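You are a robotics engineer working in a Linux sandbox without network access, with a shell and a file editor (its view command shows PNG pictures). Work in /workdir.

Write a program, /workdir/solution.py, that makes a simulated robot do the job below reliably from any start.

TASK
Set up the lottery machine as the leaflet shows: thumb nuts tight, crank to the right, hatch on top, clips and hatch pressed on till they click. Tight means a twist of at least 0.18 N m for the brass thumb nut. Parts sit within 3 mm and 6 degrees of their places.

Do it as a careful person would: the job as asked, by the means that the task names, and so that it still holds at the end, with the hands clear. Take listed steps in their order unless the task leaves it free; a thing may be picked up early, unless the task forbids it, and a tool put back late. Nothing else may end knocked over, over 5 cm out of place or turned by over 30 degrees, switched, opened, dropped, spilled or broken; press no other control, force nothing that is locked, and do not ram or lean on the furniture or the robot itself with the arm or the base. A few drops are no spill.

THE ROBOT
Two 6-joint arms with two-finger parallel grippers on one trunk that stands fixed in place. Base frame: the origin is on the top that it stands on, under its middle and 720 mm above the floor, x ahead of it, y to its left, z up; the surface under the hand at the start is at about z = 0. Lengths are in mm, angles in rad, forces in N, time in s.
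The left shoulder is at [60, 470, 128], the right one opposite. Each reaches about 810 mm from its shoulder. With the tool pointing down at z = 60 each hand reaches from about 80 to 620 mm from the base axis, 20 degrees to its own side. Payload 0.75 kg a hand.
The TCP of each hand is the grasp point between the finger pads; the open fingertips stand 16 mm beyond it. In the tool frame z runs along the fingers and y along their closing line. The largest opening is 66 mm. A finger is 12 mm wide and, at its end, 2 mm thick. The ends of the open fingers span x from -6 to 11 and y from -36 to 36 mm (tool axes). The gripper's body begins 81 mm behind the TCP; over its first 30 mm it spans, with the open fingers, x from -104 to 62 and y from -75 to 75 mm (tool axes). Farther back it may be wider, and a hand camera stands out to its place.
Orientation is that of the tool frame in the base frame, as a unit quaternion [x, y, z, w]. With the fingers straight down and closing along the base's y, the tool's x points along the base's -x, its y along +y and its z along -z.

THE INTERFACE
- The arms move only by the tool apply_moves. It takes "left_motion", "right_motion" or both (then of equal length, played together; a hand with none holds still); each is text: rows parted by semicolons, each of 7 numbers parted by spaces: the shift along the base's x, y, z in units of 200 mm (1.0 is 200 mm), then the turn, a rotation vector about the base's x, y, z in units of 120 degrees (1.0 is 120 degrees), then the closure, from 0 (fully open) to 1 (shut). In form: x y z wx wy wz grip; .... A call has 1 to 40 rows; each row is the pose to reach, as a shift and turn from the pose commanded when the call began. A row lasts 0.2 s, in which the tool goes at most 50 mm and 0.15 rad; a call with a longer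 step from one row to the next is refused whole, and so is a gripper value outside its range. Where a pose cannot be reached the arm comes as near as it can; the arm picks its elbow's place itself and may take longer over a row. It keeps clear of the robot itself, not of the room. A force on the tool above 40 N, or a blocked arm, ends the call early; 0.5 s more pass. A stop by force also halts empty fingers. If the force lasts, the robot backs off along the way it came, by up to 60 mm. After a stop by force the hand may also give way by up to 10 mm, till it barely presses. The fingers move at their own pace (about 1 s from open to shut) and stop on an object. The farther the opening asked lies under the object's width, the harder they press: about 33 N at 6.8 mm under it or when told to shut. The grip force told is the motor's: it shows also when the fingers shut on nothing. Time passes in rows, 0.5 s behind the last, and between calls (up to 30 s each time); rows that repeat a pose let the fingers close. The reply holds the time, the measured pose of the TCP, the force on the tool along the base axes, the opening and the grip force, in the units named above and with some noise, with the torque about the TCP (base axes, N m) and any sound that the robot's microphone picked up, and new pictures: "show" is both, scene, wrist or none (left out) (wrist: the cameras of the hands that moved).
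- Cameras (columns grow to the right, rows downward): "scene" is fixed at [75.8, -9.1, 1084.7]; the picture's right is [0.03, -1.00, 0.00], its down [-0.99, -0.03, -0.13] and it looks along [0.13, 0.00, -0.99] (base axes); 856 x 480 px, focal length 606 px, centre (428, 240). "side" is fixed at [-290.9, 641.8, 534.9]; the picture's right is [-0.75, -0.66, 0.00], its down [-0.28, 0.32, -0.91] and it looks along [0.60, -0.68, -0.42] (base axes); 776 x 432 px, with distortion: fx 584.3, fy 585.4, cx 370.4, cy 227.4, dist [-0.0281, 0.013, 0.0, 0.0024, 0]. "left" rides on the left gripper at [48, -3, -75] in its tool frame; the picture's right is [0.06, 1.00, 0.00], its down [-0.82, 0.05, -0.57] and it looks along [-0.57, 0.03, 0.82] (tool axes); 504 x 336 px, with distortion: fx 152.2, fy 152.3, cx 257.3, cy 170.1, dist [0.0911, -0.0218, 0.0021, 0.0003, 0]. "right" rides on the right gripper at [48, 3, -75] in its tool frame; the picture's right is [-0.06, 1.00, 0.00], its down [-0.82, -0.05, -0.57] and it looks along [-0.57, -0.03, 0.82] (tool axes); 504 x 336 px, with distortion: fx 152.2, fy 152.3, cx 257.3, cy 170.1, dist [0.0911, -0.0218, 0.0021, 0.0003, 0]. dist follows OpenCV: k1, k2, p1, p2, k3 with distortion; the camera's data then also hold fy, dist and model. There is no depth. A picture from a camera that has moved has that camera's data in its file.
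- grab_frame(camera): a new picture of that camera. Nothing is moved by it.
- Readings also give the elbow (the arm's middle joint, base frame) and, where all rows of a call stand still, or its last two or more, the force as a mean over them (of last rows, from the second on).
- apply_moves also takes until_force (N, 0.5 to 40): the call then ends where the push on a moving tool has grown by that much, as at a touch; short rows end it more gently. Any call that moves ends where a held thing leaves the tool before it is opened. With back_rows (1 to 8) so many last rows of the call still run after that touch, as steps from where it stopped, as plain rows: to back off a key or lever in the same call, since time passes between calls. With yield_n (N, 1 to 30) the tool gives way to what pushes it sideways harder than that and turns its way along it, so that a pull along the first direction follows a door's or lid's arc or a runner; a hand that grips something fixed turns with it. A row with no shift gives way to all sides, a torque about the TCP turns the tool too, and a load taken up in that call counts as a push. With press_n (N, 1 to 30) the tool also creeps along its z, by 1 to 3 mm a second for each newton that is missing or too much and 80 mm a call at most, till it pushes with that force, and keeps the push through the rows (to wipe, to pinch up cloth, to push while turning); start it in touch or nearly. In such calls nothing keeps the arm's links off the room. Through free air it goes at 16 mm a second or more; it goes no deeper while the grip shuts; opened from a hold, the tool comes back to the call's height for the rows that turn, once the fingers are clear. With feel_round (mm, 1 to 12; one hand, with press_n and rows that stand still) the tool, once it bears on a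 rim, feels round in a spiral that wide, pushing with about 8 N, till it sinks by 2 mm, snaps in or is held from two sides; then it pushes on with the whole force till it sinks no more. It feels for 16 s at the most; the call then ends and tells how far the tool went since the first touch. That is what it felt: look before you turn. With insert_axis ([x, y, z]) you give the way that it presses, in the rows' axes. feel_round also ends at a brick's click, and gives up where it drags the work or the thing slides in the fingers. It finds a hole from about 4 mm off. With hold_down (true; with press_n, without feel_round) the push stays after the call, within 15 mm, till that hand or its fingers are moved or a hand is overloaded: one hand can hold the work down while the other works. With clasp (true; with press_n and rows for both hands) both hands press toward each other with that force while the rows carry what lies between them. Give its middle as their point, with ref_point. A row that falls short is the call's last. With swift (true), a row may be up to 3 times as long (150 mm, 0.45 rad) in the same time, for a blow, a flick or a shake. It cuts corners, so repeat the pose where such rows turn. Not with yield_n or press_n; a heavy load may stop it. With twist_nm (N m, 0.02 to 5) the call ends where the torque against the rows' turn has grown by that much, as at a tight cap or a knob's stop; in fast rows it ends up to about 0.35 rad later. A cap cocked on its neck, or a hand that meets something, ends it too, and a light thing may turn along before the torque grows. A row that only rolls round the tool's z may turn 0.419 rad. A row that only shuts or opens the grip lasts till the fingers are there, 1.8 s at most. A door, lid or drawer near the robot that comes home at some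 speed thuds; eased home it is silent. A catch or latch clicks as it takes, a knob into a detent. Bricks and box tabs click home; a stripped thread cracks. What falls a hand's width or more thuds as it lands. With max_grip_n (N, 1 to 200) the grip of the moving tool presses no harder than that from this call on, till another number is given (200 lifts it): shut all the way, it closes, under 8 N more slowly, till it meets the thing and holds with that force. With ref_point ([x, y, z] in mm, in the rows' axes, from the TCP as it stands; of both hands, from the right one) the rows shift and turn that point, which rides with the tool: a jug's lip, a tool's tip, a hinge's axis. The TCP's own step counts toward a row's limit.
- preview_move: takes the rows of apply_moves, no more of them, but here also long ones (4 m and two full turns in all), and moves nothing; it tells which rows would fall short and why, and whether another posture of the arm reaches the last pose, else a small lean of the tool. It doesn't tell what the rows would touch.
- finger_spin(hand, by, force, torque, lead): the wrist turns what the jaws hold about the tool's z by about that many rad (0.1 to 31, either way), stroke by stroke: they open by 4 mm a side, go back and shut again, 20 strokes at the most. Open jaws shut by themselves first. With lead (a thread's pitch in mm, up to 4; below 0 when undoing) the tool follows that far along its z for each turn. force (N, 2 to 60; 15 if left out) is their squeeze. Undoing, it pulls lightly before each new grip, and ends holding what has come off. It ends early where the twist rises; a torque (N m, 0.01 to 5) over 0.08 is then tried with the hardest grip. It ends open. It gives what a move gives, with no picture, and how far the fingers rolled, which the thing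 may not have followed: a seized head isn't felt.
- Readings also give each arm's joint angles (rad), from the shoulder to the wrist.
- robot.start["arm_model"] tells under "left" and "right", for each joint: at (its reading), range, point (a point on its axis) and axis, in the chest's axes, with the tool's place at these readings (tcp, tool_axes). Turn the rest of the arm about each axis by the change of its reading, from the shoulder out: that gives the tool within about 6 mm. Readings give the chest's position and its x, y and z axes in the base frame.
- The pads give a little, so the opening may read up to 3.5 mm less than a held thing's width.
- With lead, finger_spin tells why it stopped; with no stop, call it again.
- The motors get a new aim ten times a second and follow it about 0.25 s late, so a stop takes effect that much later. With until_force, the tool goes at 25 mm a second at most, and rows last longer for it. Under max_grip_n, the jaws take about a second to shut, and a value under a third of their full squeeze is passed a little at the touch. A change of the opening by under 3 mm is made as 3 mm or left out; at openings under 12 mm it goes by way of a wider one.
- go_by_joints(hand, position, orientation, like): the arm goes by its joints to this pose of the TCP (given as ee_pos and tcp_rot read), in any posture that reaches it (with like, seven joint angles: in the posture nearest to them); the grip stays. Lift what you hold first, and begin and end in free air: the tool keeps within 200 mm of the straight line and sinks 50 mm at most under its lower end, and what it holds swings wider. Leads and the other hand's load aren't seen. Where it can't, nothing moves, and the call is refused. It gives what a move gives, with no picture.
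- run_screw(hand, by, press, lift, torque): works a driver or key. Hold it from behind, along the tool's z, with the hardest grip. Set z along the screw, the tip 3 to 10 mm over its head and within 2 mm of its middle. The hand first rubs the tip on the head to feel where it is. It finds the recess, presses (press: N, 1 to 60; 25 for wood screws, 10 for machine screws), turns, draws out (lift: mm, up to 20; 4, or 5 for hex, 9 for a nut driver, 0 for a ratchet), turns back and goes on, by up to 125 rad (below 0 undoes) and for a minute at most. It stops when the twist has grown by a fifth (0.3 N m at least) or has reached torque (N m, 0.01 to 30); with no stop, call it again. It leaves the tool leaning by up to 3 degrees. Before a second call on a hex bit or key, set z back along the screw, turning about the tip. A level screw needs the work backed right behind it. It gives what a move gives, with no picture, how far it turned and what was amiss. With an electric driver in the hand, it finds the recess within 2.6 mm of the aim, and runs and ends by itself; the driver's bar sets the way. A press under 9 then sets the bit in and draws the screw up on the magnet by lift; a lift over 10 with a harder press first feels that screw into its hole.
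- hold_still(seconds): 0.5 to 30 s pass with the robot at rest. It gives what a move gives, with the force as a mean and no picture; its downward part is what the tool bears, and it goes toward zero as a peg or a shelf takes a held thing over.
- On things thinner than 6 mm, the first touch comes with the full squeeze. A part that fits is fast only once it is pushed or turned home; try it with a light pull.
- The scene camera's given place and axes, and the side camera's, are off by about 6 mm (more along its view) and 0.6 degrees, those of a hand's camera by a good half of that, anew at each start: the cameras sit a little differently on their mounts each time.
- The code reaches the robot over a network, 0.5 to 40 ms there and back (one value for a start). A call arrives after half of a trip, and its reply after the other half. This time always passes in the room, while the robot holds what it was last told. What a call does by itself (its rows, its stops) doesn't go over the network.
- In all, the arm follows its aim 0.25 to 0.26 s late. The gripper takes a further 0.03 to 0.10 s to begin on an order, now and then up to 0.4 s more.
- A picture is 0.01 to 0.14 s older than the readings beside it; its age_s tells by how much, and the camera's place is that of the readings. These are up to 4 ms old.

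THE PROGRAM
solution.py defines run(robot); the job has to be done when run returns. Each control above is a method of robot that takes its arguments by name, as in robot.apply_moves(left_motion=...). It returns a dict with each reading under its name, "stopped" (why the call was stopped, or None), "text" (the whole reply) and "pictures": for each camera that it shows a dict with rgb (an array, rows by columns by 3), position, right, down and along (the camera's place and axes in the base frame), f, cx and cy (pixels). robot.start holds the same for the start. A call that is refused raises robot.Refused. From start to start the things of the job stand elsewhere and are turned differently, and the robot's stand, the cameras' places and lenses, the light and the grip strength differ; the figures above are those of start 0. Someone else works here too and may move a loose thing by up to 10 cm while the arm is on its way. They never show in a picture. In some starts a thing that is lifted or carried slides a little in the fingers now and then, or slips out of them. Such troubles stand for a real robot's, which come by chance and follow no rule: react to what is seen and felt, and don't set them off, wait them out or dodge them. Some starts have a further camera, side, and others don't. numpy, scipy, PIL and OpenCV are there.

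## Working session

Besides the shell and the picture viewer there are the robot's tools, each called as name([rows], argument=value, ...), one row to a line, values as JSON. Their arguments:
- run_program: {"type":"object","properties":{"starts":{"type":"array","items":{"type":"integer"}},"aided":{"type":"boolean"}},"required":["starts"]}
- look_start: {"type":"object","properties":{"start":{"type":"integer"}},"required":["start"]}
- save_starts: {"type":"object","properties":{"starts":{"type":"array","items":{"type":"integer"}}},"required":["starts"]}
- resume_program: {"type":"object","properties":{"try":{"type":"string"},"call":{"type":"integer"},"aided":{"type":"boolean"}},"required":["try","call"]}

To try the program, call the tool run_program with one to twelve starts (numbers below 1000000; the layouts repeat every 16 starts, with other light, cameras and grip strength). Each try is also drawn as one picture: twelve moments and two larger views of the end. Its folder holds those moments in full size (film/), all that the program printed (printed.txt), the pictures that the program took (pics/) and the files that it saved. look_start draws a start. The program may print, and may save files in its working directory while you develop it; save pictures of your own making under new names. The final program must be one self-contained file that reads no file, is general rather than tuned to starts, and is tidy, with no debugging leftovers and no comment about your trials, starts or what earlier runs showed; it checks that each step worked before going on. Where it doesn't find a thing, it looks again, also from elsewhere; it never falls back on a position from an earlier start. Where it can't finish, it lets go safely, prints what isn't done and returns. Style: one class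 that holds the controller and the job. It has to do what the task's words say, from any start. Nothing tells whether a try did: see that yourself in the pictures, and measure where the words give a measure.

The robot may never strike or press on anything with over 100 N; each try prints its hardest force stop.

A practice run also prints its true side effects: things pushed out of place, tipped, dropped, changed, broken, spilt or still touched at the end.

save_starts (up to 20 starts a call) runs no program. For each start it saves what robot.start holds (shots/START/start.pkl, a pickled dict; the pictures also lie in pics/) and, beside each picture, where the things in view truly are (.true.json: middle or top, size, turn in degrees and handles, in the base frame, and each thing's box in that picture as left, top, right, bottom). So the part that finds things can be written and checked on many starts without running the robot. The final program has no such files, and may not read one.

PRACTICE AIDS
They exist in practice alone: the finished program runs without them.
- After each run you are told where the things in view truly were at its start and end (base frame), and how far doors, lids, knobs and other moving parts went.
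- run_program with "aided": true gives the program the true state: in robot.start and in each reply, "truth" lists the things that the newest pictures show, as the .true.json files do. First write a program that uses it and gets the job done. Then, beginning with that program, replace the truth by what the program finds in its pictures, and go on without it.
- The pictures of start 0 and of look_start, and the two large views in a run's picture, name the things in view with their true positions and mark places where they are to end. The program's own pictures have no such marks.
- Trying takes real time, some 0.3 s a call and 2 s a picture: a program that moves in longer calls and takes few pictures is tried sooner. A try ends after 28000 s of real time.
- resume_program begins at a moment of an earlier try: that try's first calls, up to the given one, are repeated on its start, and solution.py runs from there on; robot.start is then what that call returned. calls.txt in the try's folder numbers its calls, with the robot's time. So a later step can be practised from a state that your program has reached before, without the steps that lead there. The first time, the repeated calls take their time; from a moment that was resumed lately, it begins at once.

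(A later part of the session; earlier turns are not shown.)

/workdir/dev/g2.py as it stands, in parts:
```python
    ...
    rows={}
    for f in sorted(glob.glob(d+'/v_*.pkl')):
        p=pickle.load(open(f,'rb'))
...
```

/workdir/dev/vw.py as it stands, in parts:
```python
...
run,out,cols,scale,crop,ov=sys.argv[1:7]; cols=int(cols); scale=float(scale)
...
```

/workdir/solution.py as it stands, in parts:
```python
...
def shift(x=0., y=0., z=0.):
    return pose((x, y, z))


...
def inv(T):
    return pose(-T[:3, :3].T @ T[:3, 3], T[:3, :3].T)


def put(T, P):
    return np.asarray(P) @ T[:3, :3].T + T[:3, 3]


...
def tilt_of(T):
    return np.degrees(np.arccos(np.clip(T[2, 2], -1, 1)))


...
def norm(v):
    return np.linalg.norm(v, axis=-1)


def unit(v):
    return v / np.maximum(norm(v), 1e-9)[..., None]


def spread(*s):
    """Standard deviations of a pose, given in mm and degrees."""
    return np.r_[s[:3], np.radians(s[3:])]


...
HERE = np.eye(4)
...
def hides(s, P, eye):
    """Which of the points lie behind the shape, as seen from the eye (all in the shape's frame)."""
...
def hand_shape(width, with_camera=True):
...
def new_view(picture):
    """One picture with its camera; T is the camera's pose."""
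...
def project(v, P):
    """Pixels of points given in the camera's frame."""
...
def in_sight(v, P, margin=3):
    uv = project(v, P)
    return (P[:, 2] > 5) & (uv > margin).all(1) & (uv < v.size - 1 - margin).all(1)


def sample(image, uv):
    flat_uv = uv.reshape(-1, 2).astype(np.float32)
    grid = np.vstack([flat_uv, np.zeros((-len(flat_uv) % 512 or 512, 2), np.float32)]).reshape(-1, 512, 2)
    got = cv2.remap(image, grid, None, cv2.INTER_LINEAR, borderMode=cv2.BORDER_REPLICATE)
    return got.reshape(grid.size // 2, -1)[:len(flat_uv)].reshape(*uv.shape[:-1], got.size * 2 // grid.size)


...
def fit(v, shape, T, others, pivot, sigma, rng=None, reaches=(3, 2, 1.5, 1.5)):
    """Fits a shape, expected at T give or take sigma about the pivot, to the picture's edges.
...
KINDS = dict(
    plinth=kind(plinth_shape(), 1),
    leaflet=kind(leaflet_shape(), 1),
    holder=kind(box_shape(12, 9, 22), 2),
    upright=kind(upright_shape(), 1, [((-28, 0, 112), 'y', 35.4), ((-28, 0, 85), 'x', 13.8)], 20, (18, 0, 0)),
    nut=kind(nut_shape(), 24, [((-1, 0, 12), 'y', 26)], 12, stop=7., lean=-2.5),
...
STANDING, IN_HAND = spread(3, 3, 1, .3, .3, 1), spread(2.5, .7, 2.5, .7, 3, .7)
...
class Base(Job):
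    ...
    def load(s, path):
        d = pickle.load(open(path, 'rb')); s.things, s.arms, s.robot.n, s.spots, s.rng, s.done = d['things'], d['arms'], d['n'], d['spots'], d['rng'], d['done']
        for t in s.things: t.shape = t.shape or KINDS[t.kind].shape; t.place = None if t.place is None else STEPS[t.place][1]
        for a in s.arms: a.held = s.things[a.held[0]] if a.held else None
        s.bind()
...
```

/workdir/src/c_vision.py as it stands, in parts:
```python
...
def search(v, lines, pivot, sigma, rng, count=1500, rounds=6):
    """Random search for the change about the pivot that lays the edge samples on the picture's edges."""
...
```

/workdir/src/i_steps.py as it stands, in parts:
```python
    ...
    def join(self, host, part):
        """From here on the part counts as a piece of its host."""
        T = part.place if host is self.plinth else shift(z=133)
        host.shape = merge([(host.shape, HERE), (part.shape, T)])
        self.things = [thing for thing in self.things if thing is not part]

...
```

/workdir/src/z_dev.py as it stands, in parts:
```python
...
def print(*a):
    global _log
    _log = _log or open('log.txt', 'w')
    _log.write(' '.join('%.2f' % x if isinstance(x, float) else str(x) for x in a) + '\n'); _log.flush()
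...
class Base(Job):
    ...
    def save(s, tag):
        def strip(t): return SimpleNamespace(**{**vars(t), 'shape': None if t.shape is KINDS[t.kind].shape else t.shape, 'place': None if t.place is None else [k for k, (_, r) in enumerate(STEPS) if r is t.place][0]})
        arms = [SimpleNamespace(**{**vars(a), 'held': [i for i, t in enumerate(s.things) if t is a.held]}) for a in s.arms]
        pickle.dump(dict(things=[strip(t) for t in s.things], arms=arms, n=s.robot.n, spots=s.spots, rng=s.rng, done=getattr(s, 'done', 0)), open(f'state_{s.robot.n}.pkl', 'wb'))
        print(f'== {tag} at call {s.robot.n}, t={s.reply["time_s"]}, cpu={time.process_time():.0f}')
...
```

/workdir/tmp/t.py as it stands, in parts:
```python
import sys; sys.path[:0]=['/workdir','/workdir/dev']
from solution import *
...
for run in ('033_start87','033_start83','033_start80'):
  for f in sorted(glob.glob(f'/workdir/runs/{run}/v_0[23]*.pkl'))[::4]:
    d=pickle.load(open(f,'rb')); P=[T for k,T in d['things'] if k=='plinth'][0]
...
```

```bash
cd /workdir; grep -v '^     roll' runs/036_start86/log.txt | sed -E "s/\[\('.*$//; s/\[\(\[.*$//; s/  +/ /g" | sed -n '/STOPOVER \[ 212/,$p' | grep -E 'plan|spot.*dish|^dish' | cut -c1-125 | head -24; cd tmp; python3 ../dev/vw.py 036_start86 m1.png 3 1.0 - 0 498 100 5; python3 -c "
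from PIL import Image
import glob
f=sorted(glob.glob('/workdir/runs/036_start86/pics/*scene.png'))[1]
a=Image.open(f).crop((150,0,700,400)).resize((1100,800),Image.BICUBIC); b=Image.open('m1.png')
M=Image.new('RGB',(max(a.width,b.width),a.height+b.height)); M.paste(a,(0,0)); M.paste(b,(0,a.height)); M.save('m.png')"
```

```text
 plan dish [ 286. -388. 23. -155. 92. 0.] right lean 45 cost 2.1 STOPOVER [ 212. -383. 51. 31. -86. 31.] 3.0s
 spot 529 dish q 0.41 by [ 1.8 -1.8 6.8 0.1 0.1 -0.4]
 plan dish [ 212. -383. 52. 31. -86. 31.] right lean 0 cost 0.0 STOPOVER [ 398. -352. 51. -16. -89. -16.] 3.8s
 spot 623 dish q 0.47 by [ -6.1 -4.1 -1.2 -0.3 -0.3 178.9]
dish: the dish cannot be gripped as planned
 spot 629 dish q 0.00 by [0. 0. 0. 0. 0. 0.]
 spot 631 dish q 0.57 by [ 1.1 0.8 -7.3 -0.1 0.1 0.1]
 plan dish [ 196. -395. 43. -105. -37. -105.] right lean 50 cost 8.3 final 0.9s
 spot 636 dish q 0.40 by [ 4.7 3.7 7.7 -0.2 -0. 179.7]
dish: the dish cannot be gripped as planned
 plan dish [ 212. -383. 51. 30. -86. 30.] right lean 15 cost 0.3 STOPOVER [ 386. -345. 51. 104. -38. 104.] 3.3s
 spot 714 dish q 0.52 by [ 2. 0.3 -8. -0.1 0.2 0.4]
 spot 716 dish q 0.50 by [-0.2 -0.1 -0.1 0.1 -0.1 0. ]
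 plan dish [ 387. -344. 53. 104. -38. 105.] right lean 40 cost 3.7 final 1.0s
 spot 735 dish q 0.24 by [-1.8 0.6 -0.8 -0.4 0.2 3.5]
dish: the dish cannot be gripped as planned
 spot 741 dish q 0.43 by [ 4.2 -0.9 -8.8 0.1 0. -2.8]
 plan dish [ 389. -345. 43. 105. -37. 105.] right lean 50 cost 9.6 STOPOVER [ 206. -387. 8. 0. -0. 20.] 1.7s
 spot 753 dish q 0.40 by [ 3.5 -5.1 8.2 -0. 0.1 166.4]
 spot 756 dish q 0.52 by [ -6.1 4.1 -0.3 0. -0.2 -168. ]
 spot 759 dish q 0.47 by [ 4.9 -2.7 0.1 0. -0.2 -175.3]
 spot 762 dish q 0.44 by [ -4.2 2.3 0.2 -0.1 -0.1 172.5]
dish: the dish is seen in another place at each look
 plan dish [ 388. -345. 51. 102. -41. 102.] right lean 0 cost 0.0 STOPOVER [ 396. -345. 51. 31. -86. 31.] 3.9s
```

View /workdir/tmp/m.png

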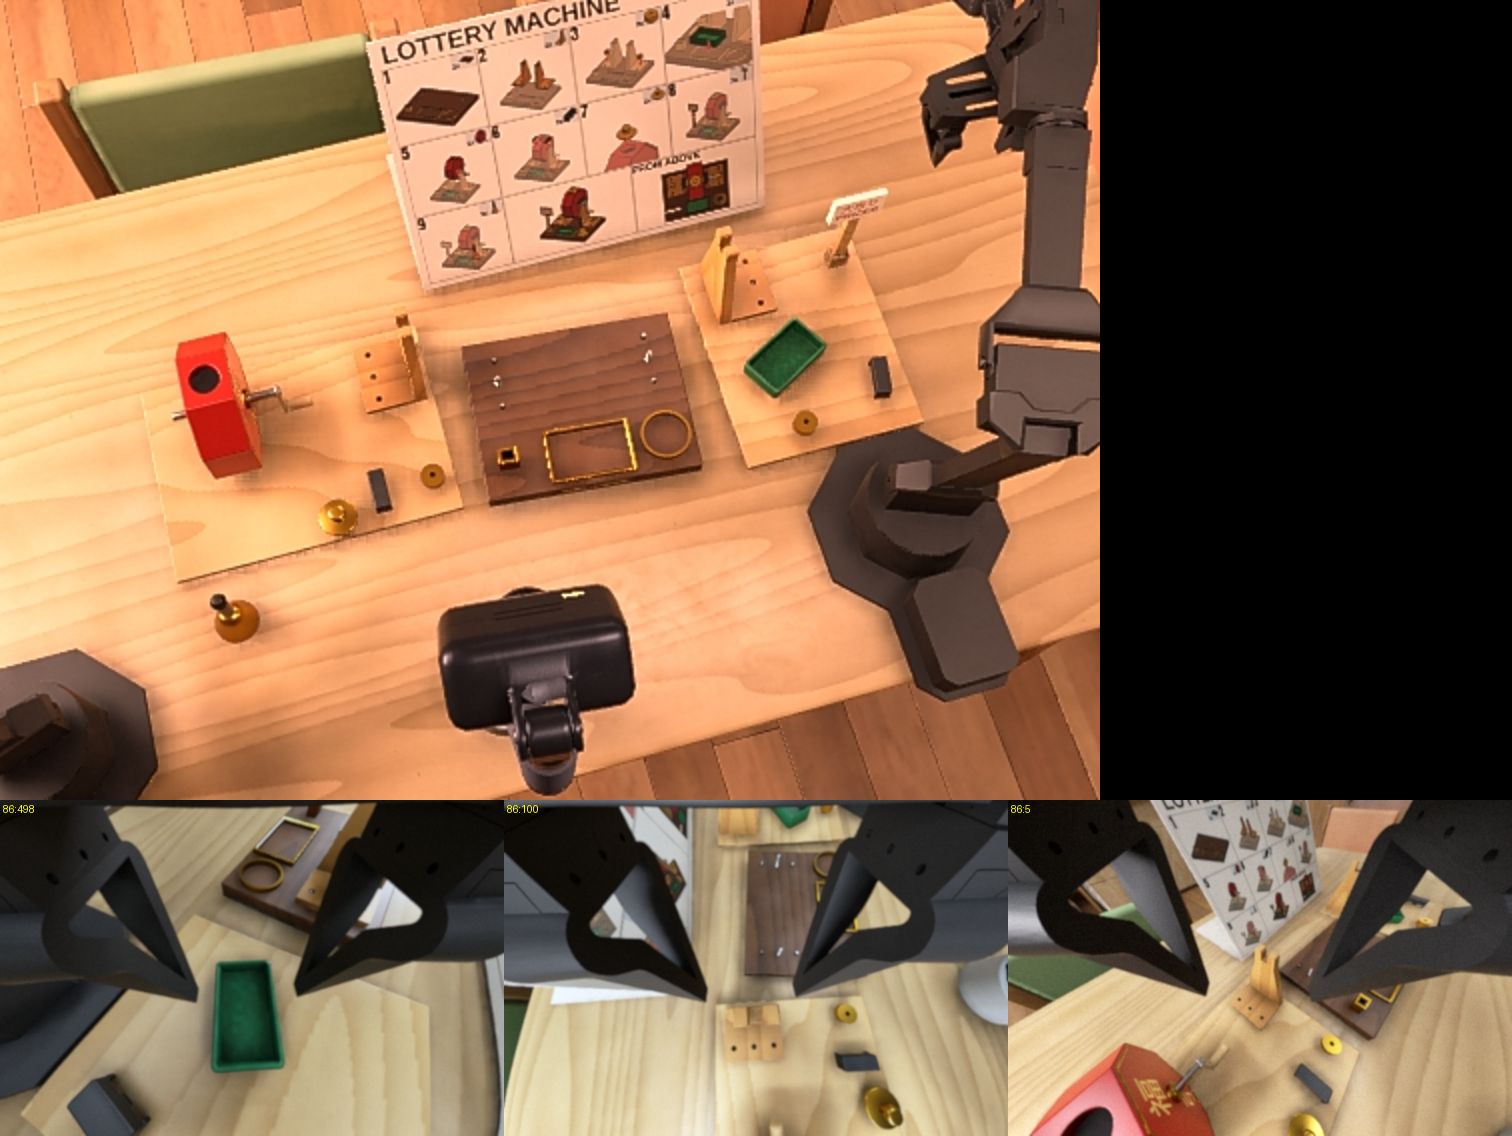

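```bash
cd /workdir; grep -v '^     roll' runs/036_start86/log.txt | sed -E "s/\[\('.*$//; s/  +/ /g" | sed -n '/see 109 upright/,/SITS/p' | grep -v 'upright\*' | cut -c1-100; echo ======; grep -v '^     roll' runs/036_start95/log.txt | sed -E "s/\[\('.*$//; s/  +/ /g" | sed -n '/== survey/,$p' | grep -v 'see.*plinth' | cut -c1-130 | head -60
```

```text
 see 109 plinth score 0.55 n 269 change [ 0.5 -1.5 -0.7 -0.1 -0.1 -0. ]
 see 114 plinth score 0.55 n 280 change [ 0.1 0.5 -0.6 -0.1 -0.1 -0. ]
 down 116 [ 3.6 -2.8 22.3] F [2.5 3.3 5.7] w 35.5
 FELT 117 None
 down 117 [ 2.1 -5.9 16.6] F [4.7 1.9 7.8] w 35.5
 see 119 plinth score 0.56 n 272 change [-0.4 0.1 -0.3 -0.1 -0.1 0.3]
 see 121 plinth score 0.58 n 326 change [ 0.4 -0.2 -0.7 -0.1 -0.1 -0.4]
 see 126 plinth score 0.57 n 320 change [-0.3 0.1 -0.8 -0.1 -0.1 0. ]
 down 131 [-0.4 0.4 14.2] F [ 0.2 2.5 -0.5] w 35.5
 down 132 [-0.6 -0.1 6.5] F [-4.5 -4.4 -4. ] w 35.5
 down 133 [ 0.3 -0.8 3. ] F [0.3 0.8 3.5] w 35.5
 down 134 [ 2.2 -1. 3.4] F [0.9 0.8 3.6] w 35.5
 see 136 plinth score 0.58 n 326 change [ 0. -0.2 -0.8 -0.1 -0.1 0.1]
 down 140 [ 0.4 -0.2 13.5] F [ 0.4 1.9 -0.9] w 35.5
 down 141 [-0. -0.5 7.4] F [-1.4 -1. -0.3] w 35.5
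 down 142 [ 0.5 -0.5 2.9] F [2.5 4.8 6.3] w 35.5
 down 143 [ 2.4 -1. 3.5] F [-4. -4.8 2.9] w 35.5
 see 145 plinth score 0.58 n 324 change [-0.3 0.4 -0.9 -0.1 -0. 0. ]
 down 149 [ 2. -0.8 22.6] F [1.6 2.2 9.8] w 35.5
 FELT 150 ): it sank and bears again, or is held from two side
 down 150 [ 4.2 -3. 2.7] F [-2.9 -3. -2.4] w 35.5
 see 153 plinth score 0.56 n 355 change [ 0.4 -0. -0.8 -0.1 -0.2 -0. ]
 see 153 upright score 0.67 n 186 change [ 0.5 -0.3 1.7 -0.1 -0.2 -0.2]
 SITS upright [ 0.5 -0.3 1.6 -0.1 -0.2 -0.2] 
======
== survey done at call 36, t=119.9, cpu=33
 plan upright [392. 45. 0. 0. -0. 90.] right lean 20 cost 0.8 final 0.6s
 spot 39 upright q 0.43 by [-54.4 75.4 8.2 -0.1 0.1 -10.4]
 spot 41 upright q 0.31 by [ 0.8 0. -0.1 0.1 0.2 1.1]
 see 48 upright* score 0.65 n 180 change [-0.3 -0.3 -0.4 -0.4 0.4 0.8]
 call 49 stopped: stopped in row 6 (right hand): the held thing left the tool; the commanded pose is now the
upright: the right hand did not get through
 RECOVER upright 49
 spot 53 upright q 0.52 by [ -7.1 -6.8 -12.4 78.5 -12.5 -6.3]
 recovered 53 
 plan upright [ 390. -373. 0. 0. 0. -90.] right lean 0 cost 0.3 final 0.4s
 spot 56 upright q 0.49 by [-4.3 0.8 7.6 0.1 0.1 -0.4]
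 see 61 upright* score 0.55 n 232 change [ 0.2 0.4 0.2 0.1 -0. -0.2]
 see 64 upright* score 0.69 n 232 change [-0.1 -0.3 -0.2 -0.1 -0.1 0. ]
 see 69 upright* score 0.69 n 232 change [-0. -0.1 -0. -0.1 0. -0. ]
 down 74 [-1. 0.3 14. ] F [-4.8 -6.9 -4. ] w 35.3
 down 75 [-0.4 -0.9 13.8] F [-6.3 -7.8 3. ] w 35.3
 see 77 upright* score 0.70 n 231 change [ 0. 0. -0.2 0.3 0.1 -0.1]
 down 82 [-0.2 -0.2 14.4] F [ 2.7 2.5 -0.7] w 35.3
 down 83 [-1.1 -0.3 13.9] F [-5.9 -8.3 2.3] w 35.3
 see 85 upright* score 0.70 n 231 change [ 0. 0.1 -0.1 0.2 0.4 -0.1]
 see 90 upright* score 0.69 n 232 change [-0. -0. 0. -0. 0. -0.]
 down 95 [-1. 0.2 14.9] F [-1.8 -2.1 -3.3] w 35.3
 down 96 [-0.6 -0.7 14.1] F [-4.2 -6.1 3.9] w 35.3
 see 98 upright* score 0.70 n 232 change [ 0. -0. -0.1 0.2 0. -0.1]
 see 103 upright* score 0.69 n 231 change [-0. -0. 0. -0. 0. 0.]
 down 108 [ 0.3 -0.4 14.5] F [ 0.9 1.2 -1.1] w 35.3
 down 109 [ 0.7 -1. 14.4] F [ 0. -0.4 7.4] w 35.3
 see 111 upright* score 0.68 n 230 change [-0.1 0.1 0.1 0.3 0.1 -0. ]
 down 115 [-0.3 0.8 14.6] F [ 0.5 1.4 -1.7] w 35.3
 down 116 [-0. 0.5 14.6] F [-1. -0.4 7.1] w 35.3
upright: the upright does not go in
 RECOVER upright 117
 spot 123 upright q 0.27 by [-2.8 0.5 6.5 -0.7 -0.8 -1. ]
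 spot 125 upright q 0.41 by [ 0. -0.2 -0.7 0.5 0.7 -0.1]
 spot 128 upright q 0.00 by [0. 0. 0. 0. 0. 0.]
 spot 131 upright q 0.00 by [0. 0. 0. 0. 0. 0.]
 spot 134 upright q 0.00 by [0. 0. 0. 0. 0. 0.]
 spot 137 upright q 0.33 by [ 0.5 -0.3 2.2 0. -0.7 -0. ]
 spot 140 upright q 0.48 by [-0.9 1.5 0.9 0.1 0.1 0.6]
 see 142 upright* score 0.53 n 220 change [ 0.9 0. 11. -0.6 -2.1 0. ]
 see 144 upright* score 0.51 n 220 change [-0.3 0. 0.4 -0.1 0.2 -0.1]
 recovered 157 
 plan upright [ 388. -371. 7. 0. 0. -80.] right lean 20 cost 0.8 final 0.4s
 spot 160 upright q 0.39 by [-0.7 0.3 0.1 0. 0.4 -1. ]
 see 166 upright* score 0.58 n 181 change [ 0.3 -0.1 0.3 -0.4 -0. -0.5]
 see 169 upright* score 0.75 n 181 change [-0.3 0.1 0.2 0. 0.1 -0.1]
 see 174 upright* score 0.74 n 181 change [ 0. 0. 0. 0. -0. -0.]
 down 179 [-0.3 -1.1 17.4] F [-3.2 -4.1 0.3] w 35.6
 down 180 [ 1.2 -1.5 14.4] F [ 2.1 -0.4 9.7] w 35.6
 see 182 upright* score 0.74 n 179 change [ 0. -0.1 -0.1 0.5 -0.2 0. ]
 see 187 upright* score 0.75 n 178 change [-0. 0. 0. 0. 0. 0.]
 down 190 [-0.6 0.9 15.9] F [-1.3 -1.9 -0.5] w 35.6
 down 191 [ 1.3 -0.9 13.6] F [-0.6 -1.2 7.5] w 35.6
 see 193 upright* score 0.75 n 177 change [ 0.1 -0.1 -0.2 0. -0.3 0. ]
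 down 197 [ 1.6 -2.8 20.1] F [ 2.7 -0.4 7.7] w 35.6
 FELT 198 ): it sank and bears again, or is held from two side
 down 198 [ 0.9 -10.3 15.6] F [-5.6 -4. -2. ] w 35.6
 see 200 upright* score 0.68 n 195 change [ 0.1 -0. -2. 2. 4.1 -0. ]
 see 205 upright* score 0.70 n 195 change [ 0.1 -0. 0. 0. -0. -0. ]
```

```bash
cd /workdir; cat > dev/s1.py <<'E'
"""s1.py NNN: descents per kind"""
import sys,glob,re,collections,numpy as np
by=collections.defaultdict(list)
for r in sorted(glob.glob(f'/workdir/runs/{sys.argv[1]}_*')):
    kind=None;cur=[];tries=[]
    def flush():
        global cur
        if cur: tries.append(cur); cur=[]
    for l in open(r+'/log.txt'):
        if l.startswith('   down'): cur.append('%.0f'%float(re.search(r'\[(.*?)\]',l).group(1).split()[2]))
        elif 'FELT' in l: cur.append('F')
        elif 'pressed' in l: cur.append('P'+l.split()[1][0]+str(max(eval(l.split('Fz')[1]))))
        elif l.startswith('   see'): flush()
        elif l.startswith('  plan'): kind=l.split()[1]
        elif l.startswith('==') and kind:
            flush()
            if tries: by[kind].append(r[-2:]+':'+'|'.join(','.join(t[-4:] if kind in('clip','hatch') or 'F' in t else t[-1:]) for t in tries[:5]))
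            tries=[]
for k,v in by.items(): print(k,' '.join(v))
E
python3 dev/s1.py 036; for s in 80 83 84 87 89 90 91 92 93 94; do echo "$s $(grep -E 'drum tilt|^== (drum|clip|hatch|bell)' runs/036_start$s/log.txt | sed -E "s/ +drum tilt ([-0-9.]+) .*, ([0-9]+)\)\]/\1(\2)/; s/ +drum tilt ([-0-9.]+).*/\1/; s/== (.)... ?.* done.*/\1/" | uniq | tr '\n' ' ')"; done
```

```text
upright 80:1 80:-0 83:1 83:1 84:1 84:1 86:22,F,17|3|4|23,F,3 86:2 87:1 87:0 89:18,F,-4 89:18,F,-3 90:1 90:18,F,9|1 91:1 91:0 92:1 92:-0 93:1 93:-0 94:1 94:1 95:14|14|14|14|15
nut 80:6 80:6 83:6 83:6 84:6 84:6 86:5 86:12,F,12|6 87:6 87:12,F,6 89:6 89:6 90:6 90:6 91:7 91:6 92:11,F,6 92:12,F,6 93:6 93:6 94:6 94:6
dish 80:1 83:1 84:1 87:1 89:1 90:2 91:1 92:1 93:1 94:0
drum 80:1 83:1 84:20,F,-1 87:0 89:0 90:-0 91:20,F,19|20,F,-1 92:-0 93:-0 94:-0
clip 80:2,-0,PT18,-2 80:0,0,PT17,-1 83:-0,-0,PT20,-2 83:1,0,PT20,-1 84:1,0,PT15,-1 84:1,0,PT16,-1 87:0,-0,PT14,-2 87:0,0,PT18,-1 89:1,0,PT14,-1 89:0,0,PT18,-1 90:0,-0,PT20,-1 90:-0,-0,PT22,-2 91:0,-0,PT21,-1 91:-0,-0,PT21,-1 92:-0,-0,PT21,-1 92:1,-0,PT18,-1 93:1,0,PT15,-2 93:0,-0,PT16,-1 94:0,-0,PT18,-1 94:9|9|8|1,0,PT22,-1
hatch 80:4,2,PT22,-4 83:1,0,PT18,-2 84:2,-0,PT14,-2 87:2,-0,PT13,-2 89:3,-0,PT12,-2 90:2,0,PT15,-1 91:0,0,PT22,-2 92:1,-0,PT20,-2 93:0,-0,PT14,-2 94:-0,0,PT15,-2
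sign 80:-2 83:-2 84:0 87:1 89:-1 90:0 91:-3 92:-2 93:-0 94:2
bell 80:2 83:1 84:1 87:-1 89:1 90:0 91:0 92:1 93:2 94:0
80 -11.2(11) d -10.9(11) -10.3(11) -1.7(2) d c -7.8(8) -4.6(5) -4.8(5) -1.8(2) d -1.0(2) -1.2(2) -1.0(2) h 1.4(1) d b 3.5(4) 4.2(4) -6.4(7) -6.1(7) -1.6(2) d 
83 -8.7(8) d -7.8(8) -8.6(8) -1.2(2) d c -5.7(6) -5.8(6) -1.5(2) d -1.0(2) h 10.6(11) 11.2(11) -1.1(1) d b -3.4(4) -1.6(2) d 
84 -9.4(10) d -10.1(10) -10.0(10) -1.0(2) d c -4.8(5) -4.7(5) -1.2(2) d -1.0(2) -0.7(2) -0.8(2) h -5.8(6) -1.1(2) d b -8.0(8) -1.5(2) d 
87 -3.8(5) d -4.5(5) -4.6(5) -0.7(1) d c -5.8(6) -1.4(1) d -1.4(1) h -3.0(3) d b -11.3(12) -11.5(12) -1.8(2) d 
89 -1.5(2) d -1.3(2) d c -8.5(9) -8.2(9) -1.6(2) d -1.4(2) -1.3(2) h -4.9(6) -5.0(6) -1.2(2) d b -4.8(5) -1.4(2) d 
90 -1.6(2) d -1.5(2) d c -6.8(7) -1.8(2) d -1.7(2) -1.1(2) -0.9(2) -0.8(2) h 16.3(17) 16.2(17) 12.2(12) -0.5(1) d b -2.7(3) d 
91 6.2(6) d 6.1(6) 6.3(6) -0.8(1) d c -4.1(4) -2.9(3) d -2.8(3) -2.7(3) h -1.7(2) d b -7.4(7) -1.0(1) d 
92 -1.9(3) d -2.1(3) d c -9.2(10) -9.1(10) -1.1(2) d -1.1(2) h 7.7(7) 7.2(7) -0.2(1) d b -1.3(2) d 
93 -0.9(1) d -0.7(1) d c -3.2(4) -3.3(4) -0.4(1) d -1.2(1) -1.3(1) h 0.8(0) d b 3.9(4) -5.1(6) -2.1(3) d 
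94 -2.3(2) d -2.2(2) d c 10.8(11) 10.9(11) -2.1(2) d -2.7(2) -2.5(2) h -0.7(0) d b 14.9(16) 15.2(16) -1.2(1) d 
```

```bash
cd /workdir; grep -v '^     roll' runs/036_start83/log.txt | sed -E "s/\[\('.*$//; s/  +/ /g" | sed -n '/plan hatch/,/== hatch/p' | grep -E 'plan|spot|^hatch' | cut -c1-120; echo =====;  grep -v '^     roll' runs/036_start94/log.txt | sed -E "s/\[\('.*$//; s/  +/ /g" | sed -n '/== clip/,/== clip/p' | grep -v 'see.*plinth' | cut -c1-120 | head -44
```

```text
 plan hatch [239. 257. -0. 0. -0. 0.] left lean 29 cost 2.0 final 0.4s
 spot 496 hatch q 0.50 by [ -4.4 -1.1 4.2 1.6 1.6 -121.1]
 spot 498 hatch q 0.40 by [ 1. -0.7 3.6 -1.8 0.5 0. ]
 spot 500 hatch q 0.46 by [ -0.7 0.9 -5.7 8.7 0.5 120.9]
 spot 502 hatch q 0.41 by [ 0.5 -1.2 5.9 -3.1 -6.4 -0. ]
hatch: the hatch is seen in another place at each look
 plan hatch [235. 255. 8. 0. -0. 0.] left lean 29 cost 2.0 final 0.4s
 spot 510 hatch q 0.45 by [ -0.4 0.7 -3.5 2. 3.8 149.1]
 spot 512 hatch q 0.42 by [ 0.2 -0.5 3.2 2.3 -2.2 0. ]
 spot 514 hatch q 0.40 by [0.6 0.4 0.1 0. 0. 0. ]
=====
== clip done at call 469, t=974.7, cpu=91
 plan clip [249. 185. 0. 0. -0. 93.] right lean 40 cost 2.7 final 0.7s
 spot 472 clip q 0.46 by [-2.2 1.7 8.8 0. 0. -2.2]
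 spot 474 clip q 0.51 by [ 0.1 -0. -0.1 -0. -0. 0.2]
 see 481 clip* score 0.65 n 121 change [ 0.2 -0.6 -0.9 -0. 2. 0.2]
 see 484 clip* score 0.34 n 121 change [ 0.4 0.1 -0.8 -0. 0.9 0.1]
 see 486 clip* score 0.19 n 131 change [ 1. -0.4 -1. 0. -0.7 -0. ]
 see 488 clip* score 0.41 n 108 change [-17.2 -0.1 -11.9 0.5 -3. -0.3]
 see 490 clip* score 0.27 n 135 change [-11. 0.2 -1.6 0. 14.8 -0.2]
 see 492 clip* score 0.28 n 166 change [-0.4 -0.2 -4.7 -0.4 4. 0.5]
 down 497 [ 1.3 -3.2 9.3] F [-12.6 -1.4 20. ] w 41.0
 see 499 clip* score 0.19 n 164 change [ 0.5 -0.4 -0.5 -0.1 -0.3 0.3]
 down 504 [ 1.4 -1.5 9.2] F [-11. -8.2 20.7] w 41.0
 see 506 clip* score 0.22 n 136 change [-7.3 -0.3 -1.6 0.1 6.7 0.3]
 down 511 [ 1.1 -2.1 8.5] F [-15.4 -2.1 21.7] w 40.9
 see 513 clip* score 0.28 n 94 change [ 0. -0.1 5. 0.1 9.5 -0. ]
 see 515 clip* score 0.36 n 78 change [ 4.2 0.3 6.4 0.1 12.7 -0.3]
clip: the grip does not suit
 RECOVER clip 515
 see 521 clip* score 0.18 n 176 change [-0.5 -0.1 -0.1 -0.3 -1.1 0.3]
 see 524 clip* score 0.27 n 162 change [-0.9 0.2 0.2 0.1 0.2 -0.4]
 recovered 538 
 spot 539 clip q 0.44 by [ 9.3 -59.7 5.4 86.2 25.8 10.5]
 plan clip [390. 65. 0. -0. 0. 114.] right lean 40 cost 2.7 final 0.6s
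 spot 541 clip q 0.49 by [ 1.9 3.5 -2. 52.7 -114.5 -126.1]
clip: the clip cannot be gripped as planned
 RECOVER clip 541
 spot 547 clip q 0.57 by [ 0.6 -1.1 -0.5 -0. -0. -0.4]
 recovered 548 
 call 552 ['right hand would fall short: row 1, 2, 3 (row 1: joint 5, 6 at its end (1 is at the shoulder); short by 39.0
 call 553 ['right hand would fall short: row 1, 2, 3 (row 1: joint 6 at its end (1 is at the shoulder); short by 49.0 mm
 plan clip [398. 57. 9. -50. -79. -50.] left lean 0 cost 0.3 STOPOVER [255. 194. 18. 31. -86. 31.] 4.7s
 spot 563 clip q 0.57 by [-0.1 -0.6 -0.3 0. 0. -0.2]
 see 570 clip* score 0.68 n 108 change [-0.4 0.7 0.6 -0. -0.1 -0.2]
 see 572 clip* score 0.75 n 109 change [-0. 0.1 0.1 -0. -0.1 0.1]
 plan clip [255. 193. 15. 31. -86. 32.] right lean 40 cost 2.7 final 0.6s
 spot 586 clip q 0.63 by [-0.6 0.9 1.8 0.4 -0. -0.2]
 see 593 clip* score 0.71 n 119 change [ 0.5 1. -1. -0.2 -0.1 0.3]
 see 596 clip* score 0.36 n 118 change [ 0.1 0.1 -0.4 -0. 1.2 -0. ]
 see 601 clip* score 0.35 n 118 change [ 0.1 0.1 -0.3 0. 1.5 -0.1]
 down 604 [-0.1 0.5 1. ] F [ 0.6 0.5 -0.7] w 44.1
 down 605 [-0.3 -0.4 0.5] F [0.7 0.3 2.8] w 44.1
 call 609 ['heard: snap']
 pressed True Fz [8, 13, 17, 22, -4]
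```

```bash
cd /workdir/tmp; python3 ../dev/vw.py 036_start94 m1.png 4 1.7 150,80,370,270 1 481 484 486 488; python3 ../dev/vw.py 036_start94 m2.png 4 1.7 150,80,370,270 0 481 484 486 488;  python3 ../dev/vw.py 036_start83 m3.png 4 3.4 200,120,310,215 0 496 498 500 502; python3 -c "
from PIL import Image
ims=[Image.open(f'm{k}.png') for k in (1,2,3)]
M=Image.new('RGB',(max(a.width for a in ims),sum(a.height for a in ims))); y=0
for a in ims: M.paste(a,(0,y)); y+=a.height
M.save('m.png')"
```

```text
(no output)
```

View /workdir/tmp/m.png

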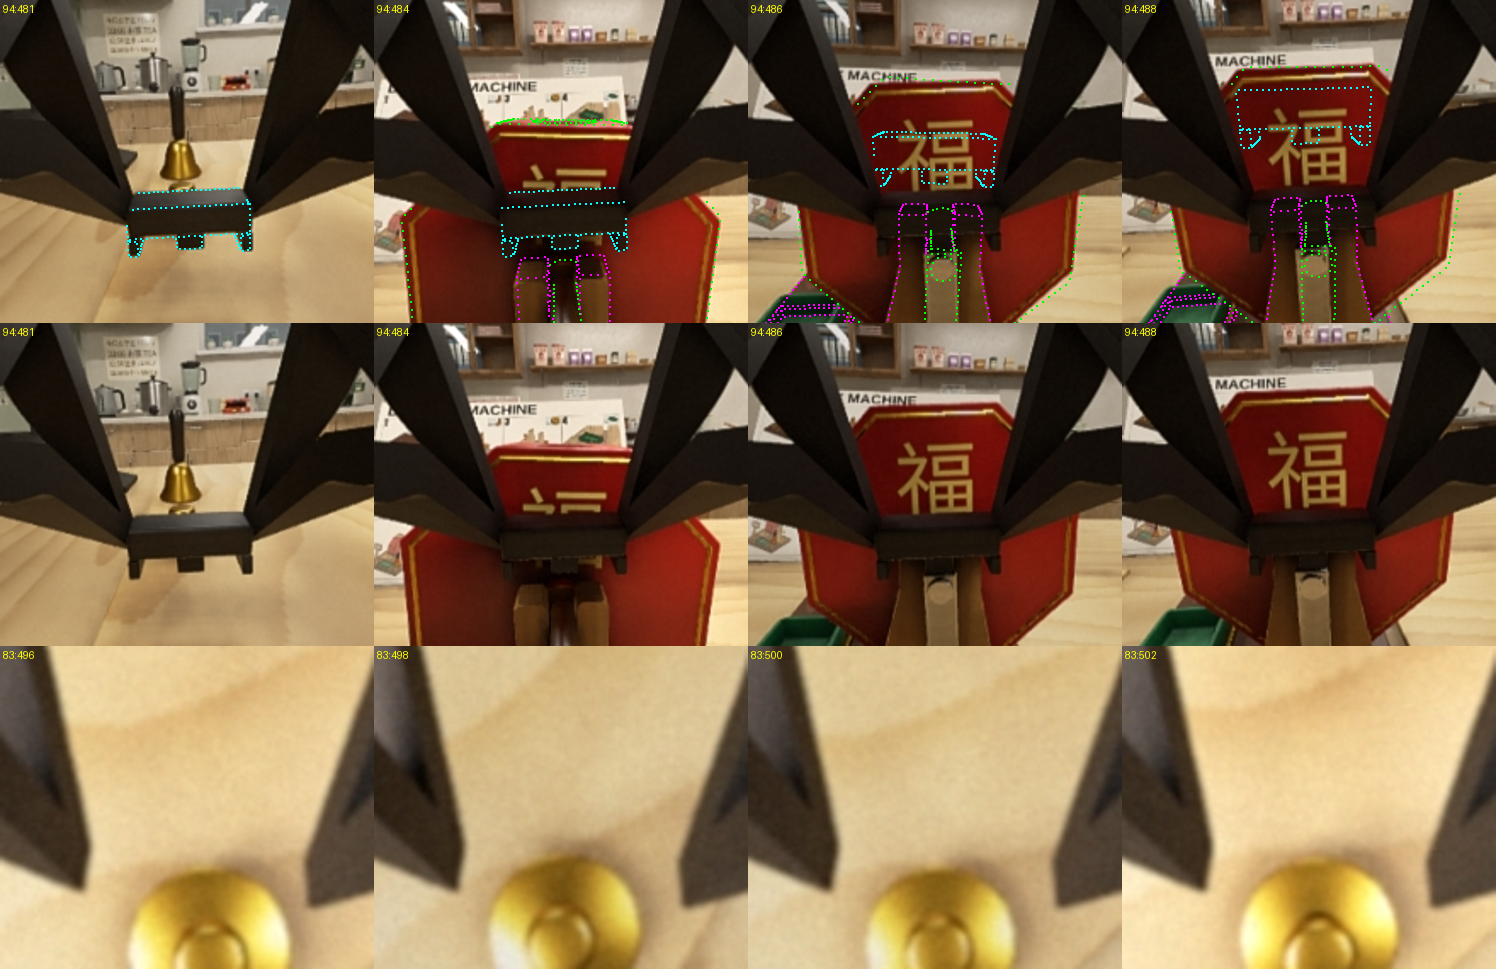

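```bash
cd /workdir/tmp; cat > ../dev/h1.py <<'E'
"""dish: which face shows? features for believed pose, truth-based label"""
import sys; sys.path[:0]=['/workdir','/workdir/dev']
from solution import *
from builtins import print
import glob
rng=np.random.default_rng(0); sh=KINDS['dish'].shape; rows=[]
def feats(v,T,others):
    eye=put(inv(T),v.T[:3,3])
    P=np.array([(x,y,22.) for x in np.linspace(-37,37,30) for y in np.linspace(-20,20,17)])
    ok=in_sight(v,put(inv(v.T)@T,P))
    for s,B in others: ok&=~hides(s,put(inv(B)@T,P),put(inv(B),v.T[:3,3]))
    if ok.mean()<.4: return None
    g=np.log(sample(cv2.GaussianBlur(v.tone,(0,0),.7),project(v,put(inv(v.T)@T,P[ok])))[:,1]+5)
    A=np.c_[np.ones(ok.sum()),P[ok,:2]]; r=g-A@np.linalg.lstsq(A,g,rcond=None)[0]
    return unit(eye-(0,0,22))[2], norm(eye), np.percentile(np.abs(r),75), r.std()
for run in sys.argv[1:]:
  for d0 in sorted(glob.glob(f'/workdir/runs/{run}')):
    n=0
    for f in sorted(glob.glob(d0+'/v_*.pkl'))[14:]:
        d=pickle.load(open(f,'rb'))
        if d['held']: continue
        T=[T for k,T in d['things'] if k=='dish'][0]; tr=[t for t in d['truth'] or [] if 'dish' in t['name']]
        if T is None or not tr or norm(T[:3,3]-d['T'][:3,3])>175 or (tr[0]['tilt']<5 and n>=2): continue
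        v=new_view(d['picture']); v.T=d['T']; others=[(hand_shape(round(d['width']),False),d['tool'])]
        if norm(put(T,(0,0,11))-tr[0]['centre'])>25: continue
        if tr[0]['tilt']<5 and tilt_of(T)>90: T=T@KINDS['dish'].twin
        T=max((fit(v,sh,T,others,T@shift(z=11),spread(6,6,6,2,2,2),rng) for _ in range(3)),key=lambda f:f.score).T
        if put(inv(T),v.T[:3,3])[2]<11: T=T@KINDS['dish'].twin
        x=feats(v,T,others)
        if x is None: continue
        a=np.radians(tr[0]['yaw']); n+=1
        w=[fit(v,sh,T@A,others,T,STANDING/10,reaches=(1.5,)) for A in (HERE,KINDS['dish'].twin)]
        print(d0[-2:],f[-8:-4],'tilt',tr[0]['tilt'],'cos %.2f far %.0f p75 %.3f sd %.3f'%x,'open %.2f/%.0f closed %.2f/%.0f'%(w[0].score,w[0].count,w[1].score,w[1].count),'ev %.1f'%np.diff([(g.score-.3)*g.count for g in w[::-1]])[0])
E
python3 ../dev/h1.py '036_start8*' '036_start9[0-2]' 033_start87
```

```text
80 0355 tilt 0 cos 0.97 far 145 p75 0.343 sd 0.285 open 0.66/176 closed 0.70/92 ev 26.7
80 0371 tilt 0 cos 0.98 far 153 p75 0.297 sd 0.271 open 0.78/176 closed 0.74/92 ev 44.7
83 0353 tilt 0 cos 0.98 far 146 p75 0.353 sd 0.298 open 0.64/176 closed 0.71/92 ev 21.2
83 0376 tilt 0 cos 0.99 far 154 p75 0.291 sd 0.260 open 0.70/176 closed 0.58/92 ev 45.3
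84 0330 tilt 0 cos 0.98 far 160 p75 0.340 sd 0.292 open 0.76/176 closed 0.78/92 ev 37.2
84 0347 tilt 0 cos 0.98 far 161 p75 0.320 sd 0.283 open 0.70/176 closed 0.66/92 ev 37.9
86 0498 tilt 0 cos 0.98 far 151 p75 0.312 sd 0.256 open 0.49/176 closed 0.61/92 ev 4.7
86 0529 tilt 0 cos 0.36 far 152 p75 0.319 sd 0.288 open 0.43/165 closed 0.52/101 ev -0.1
86 0623 tilt 90 cos 0.21 far 149 p75 0.057 sd 0.049 open 0.44/146 closed 0.62/90 ev -8.3
86 0636 tilt 90 cos 0.35 far 145 p75 0.312 sd 0.257 open 0.41/170 closed 0.52/103 ev -4.4
86 0714 tilt 90 cos -0.02 far 147 p75 0.052 sd 0.054 open 0.62/54 closed 0.63/48 ev 1.3
86 0716 tilt 90 cos -0.05 far 137 p75 0.053 sd 0.051 open 0.57/51 closed 0.58/48 ev 0.1
86 0735 tilt 90 cos 0.93 far 152 p75 0.047 sd 0.048 open 0.36/197 closed 0.38/113 ev 2.4
86 0753 tilt 90 cos 0.88 far 159 p75 0.060 sd 0.056 open 0.34/198 closed 0.59/114 ev -24.0
86 0756 tilt 90 cos 0.84 far 160 p75 0.278 sd 0.248 open 0.41/200 closed 0.59/115 ev -11.6
86 0759 tilt 90 cos 0.86 far 159 p75 0.060 sd 0.060 open 0.38/199 closed 0.66/115 ev -23.9
86 0762 tilt 90 cos 0.86 far 153 p75 0.326 sd 0.269 open 0.36/200 closed 0.49/115 ev -8.9
86 0788 tilt 90 cos -0.05 far 148 p75 0.101 sd 0.100 open 0.56/75 closed 0.57/74 ev -0.4
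86 0860 tilt 90 cos 0.48 far 151 p75 0.027 sd 0.027 open 0.42/187 closed 0.58/111 ev -9.4
87 0373 tilt 0 cos 0.93 far 149 p75 0.324 sd 0.276 open 0.75/176 closed 0.77/92 ev 36.3
87 0393 tilt 0 cos 0.94 far 152 p75 0.341 sd 0.297 open 0.72/176 closed 0.70/92 ev 37.1
89 0385 tilt 0 cos 0.98 far 151 p75 0.324 sd 0.280 open 0.77/176 closed 0.79/92 ev 38.0
89 0402 tilt 0 cos 0.99 far 149 p75 0.348 sd 0.304 open 0.77/176 closed 0.71/92 ev 44.8
90 0377 tilt 0 cos 0.99 far 146 p75 0.375 sd 0.320 open 0.68/176 closed 0.71/92 ev 30.0
90 0408 tilt 0 cos 0.98 far 153 p75 0.274 sd 0.233 open 0.65/176 closed 0.69/92 ev 25.7
91 0374 tilt 0 cos 0.98 far 149 p75 0.351 sd 0.296 open 0.64/176 closed 0.72/92 ev 21.5
91 0397 tilt 0 cos 0.99 far 153 p75 0.321 sd 0.286 open 0.71/176 closed 0.66/92 ev 39.8
92 0342 tilt 0 cos 0.98 far 141 p75 0.277 sd 0.255 open 0.68/176 closed 0.71/92 ev 30.6
92 0371 tilt 0 cos 0.98 far 150 p75 0.262 sd 0.240 open 0.74/176 closed 0.78/92 ev 32.9
87 0505 tilt 0 cos 0.92 far 142 p75 0.313 sd 0.274 open 0.75/176 closed 0.79/92 ev 35.1
87 0507 tilt 0 cos 0.94 far 151 p75 0.316 sd 0.271 open 0.79/176 closed 0.79/92 ev 41.2
87 0531 tilt 8 cos 0.40 far 151 p75 0.250 sd 0.203 open 0.37/173 closed 0.49/105 ev -7.1
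87 0552 tilt 90 cos 0.98 far 142 p75 0.086 sd 0.090 open 0.46/177 closed 0.36/92 ev 22.5
```

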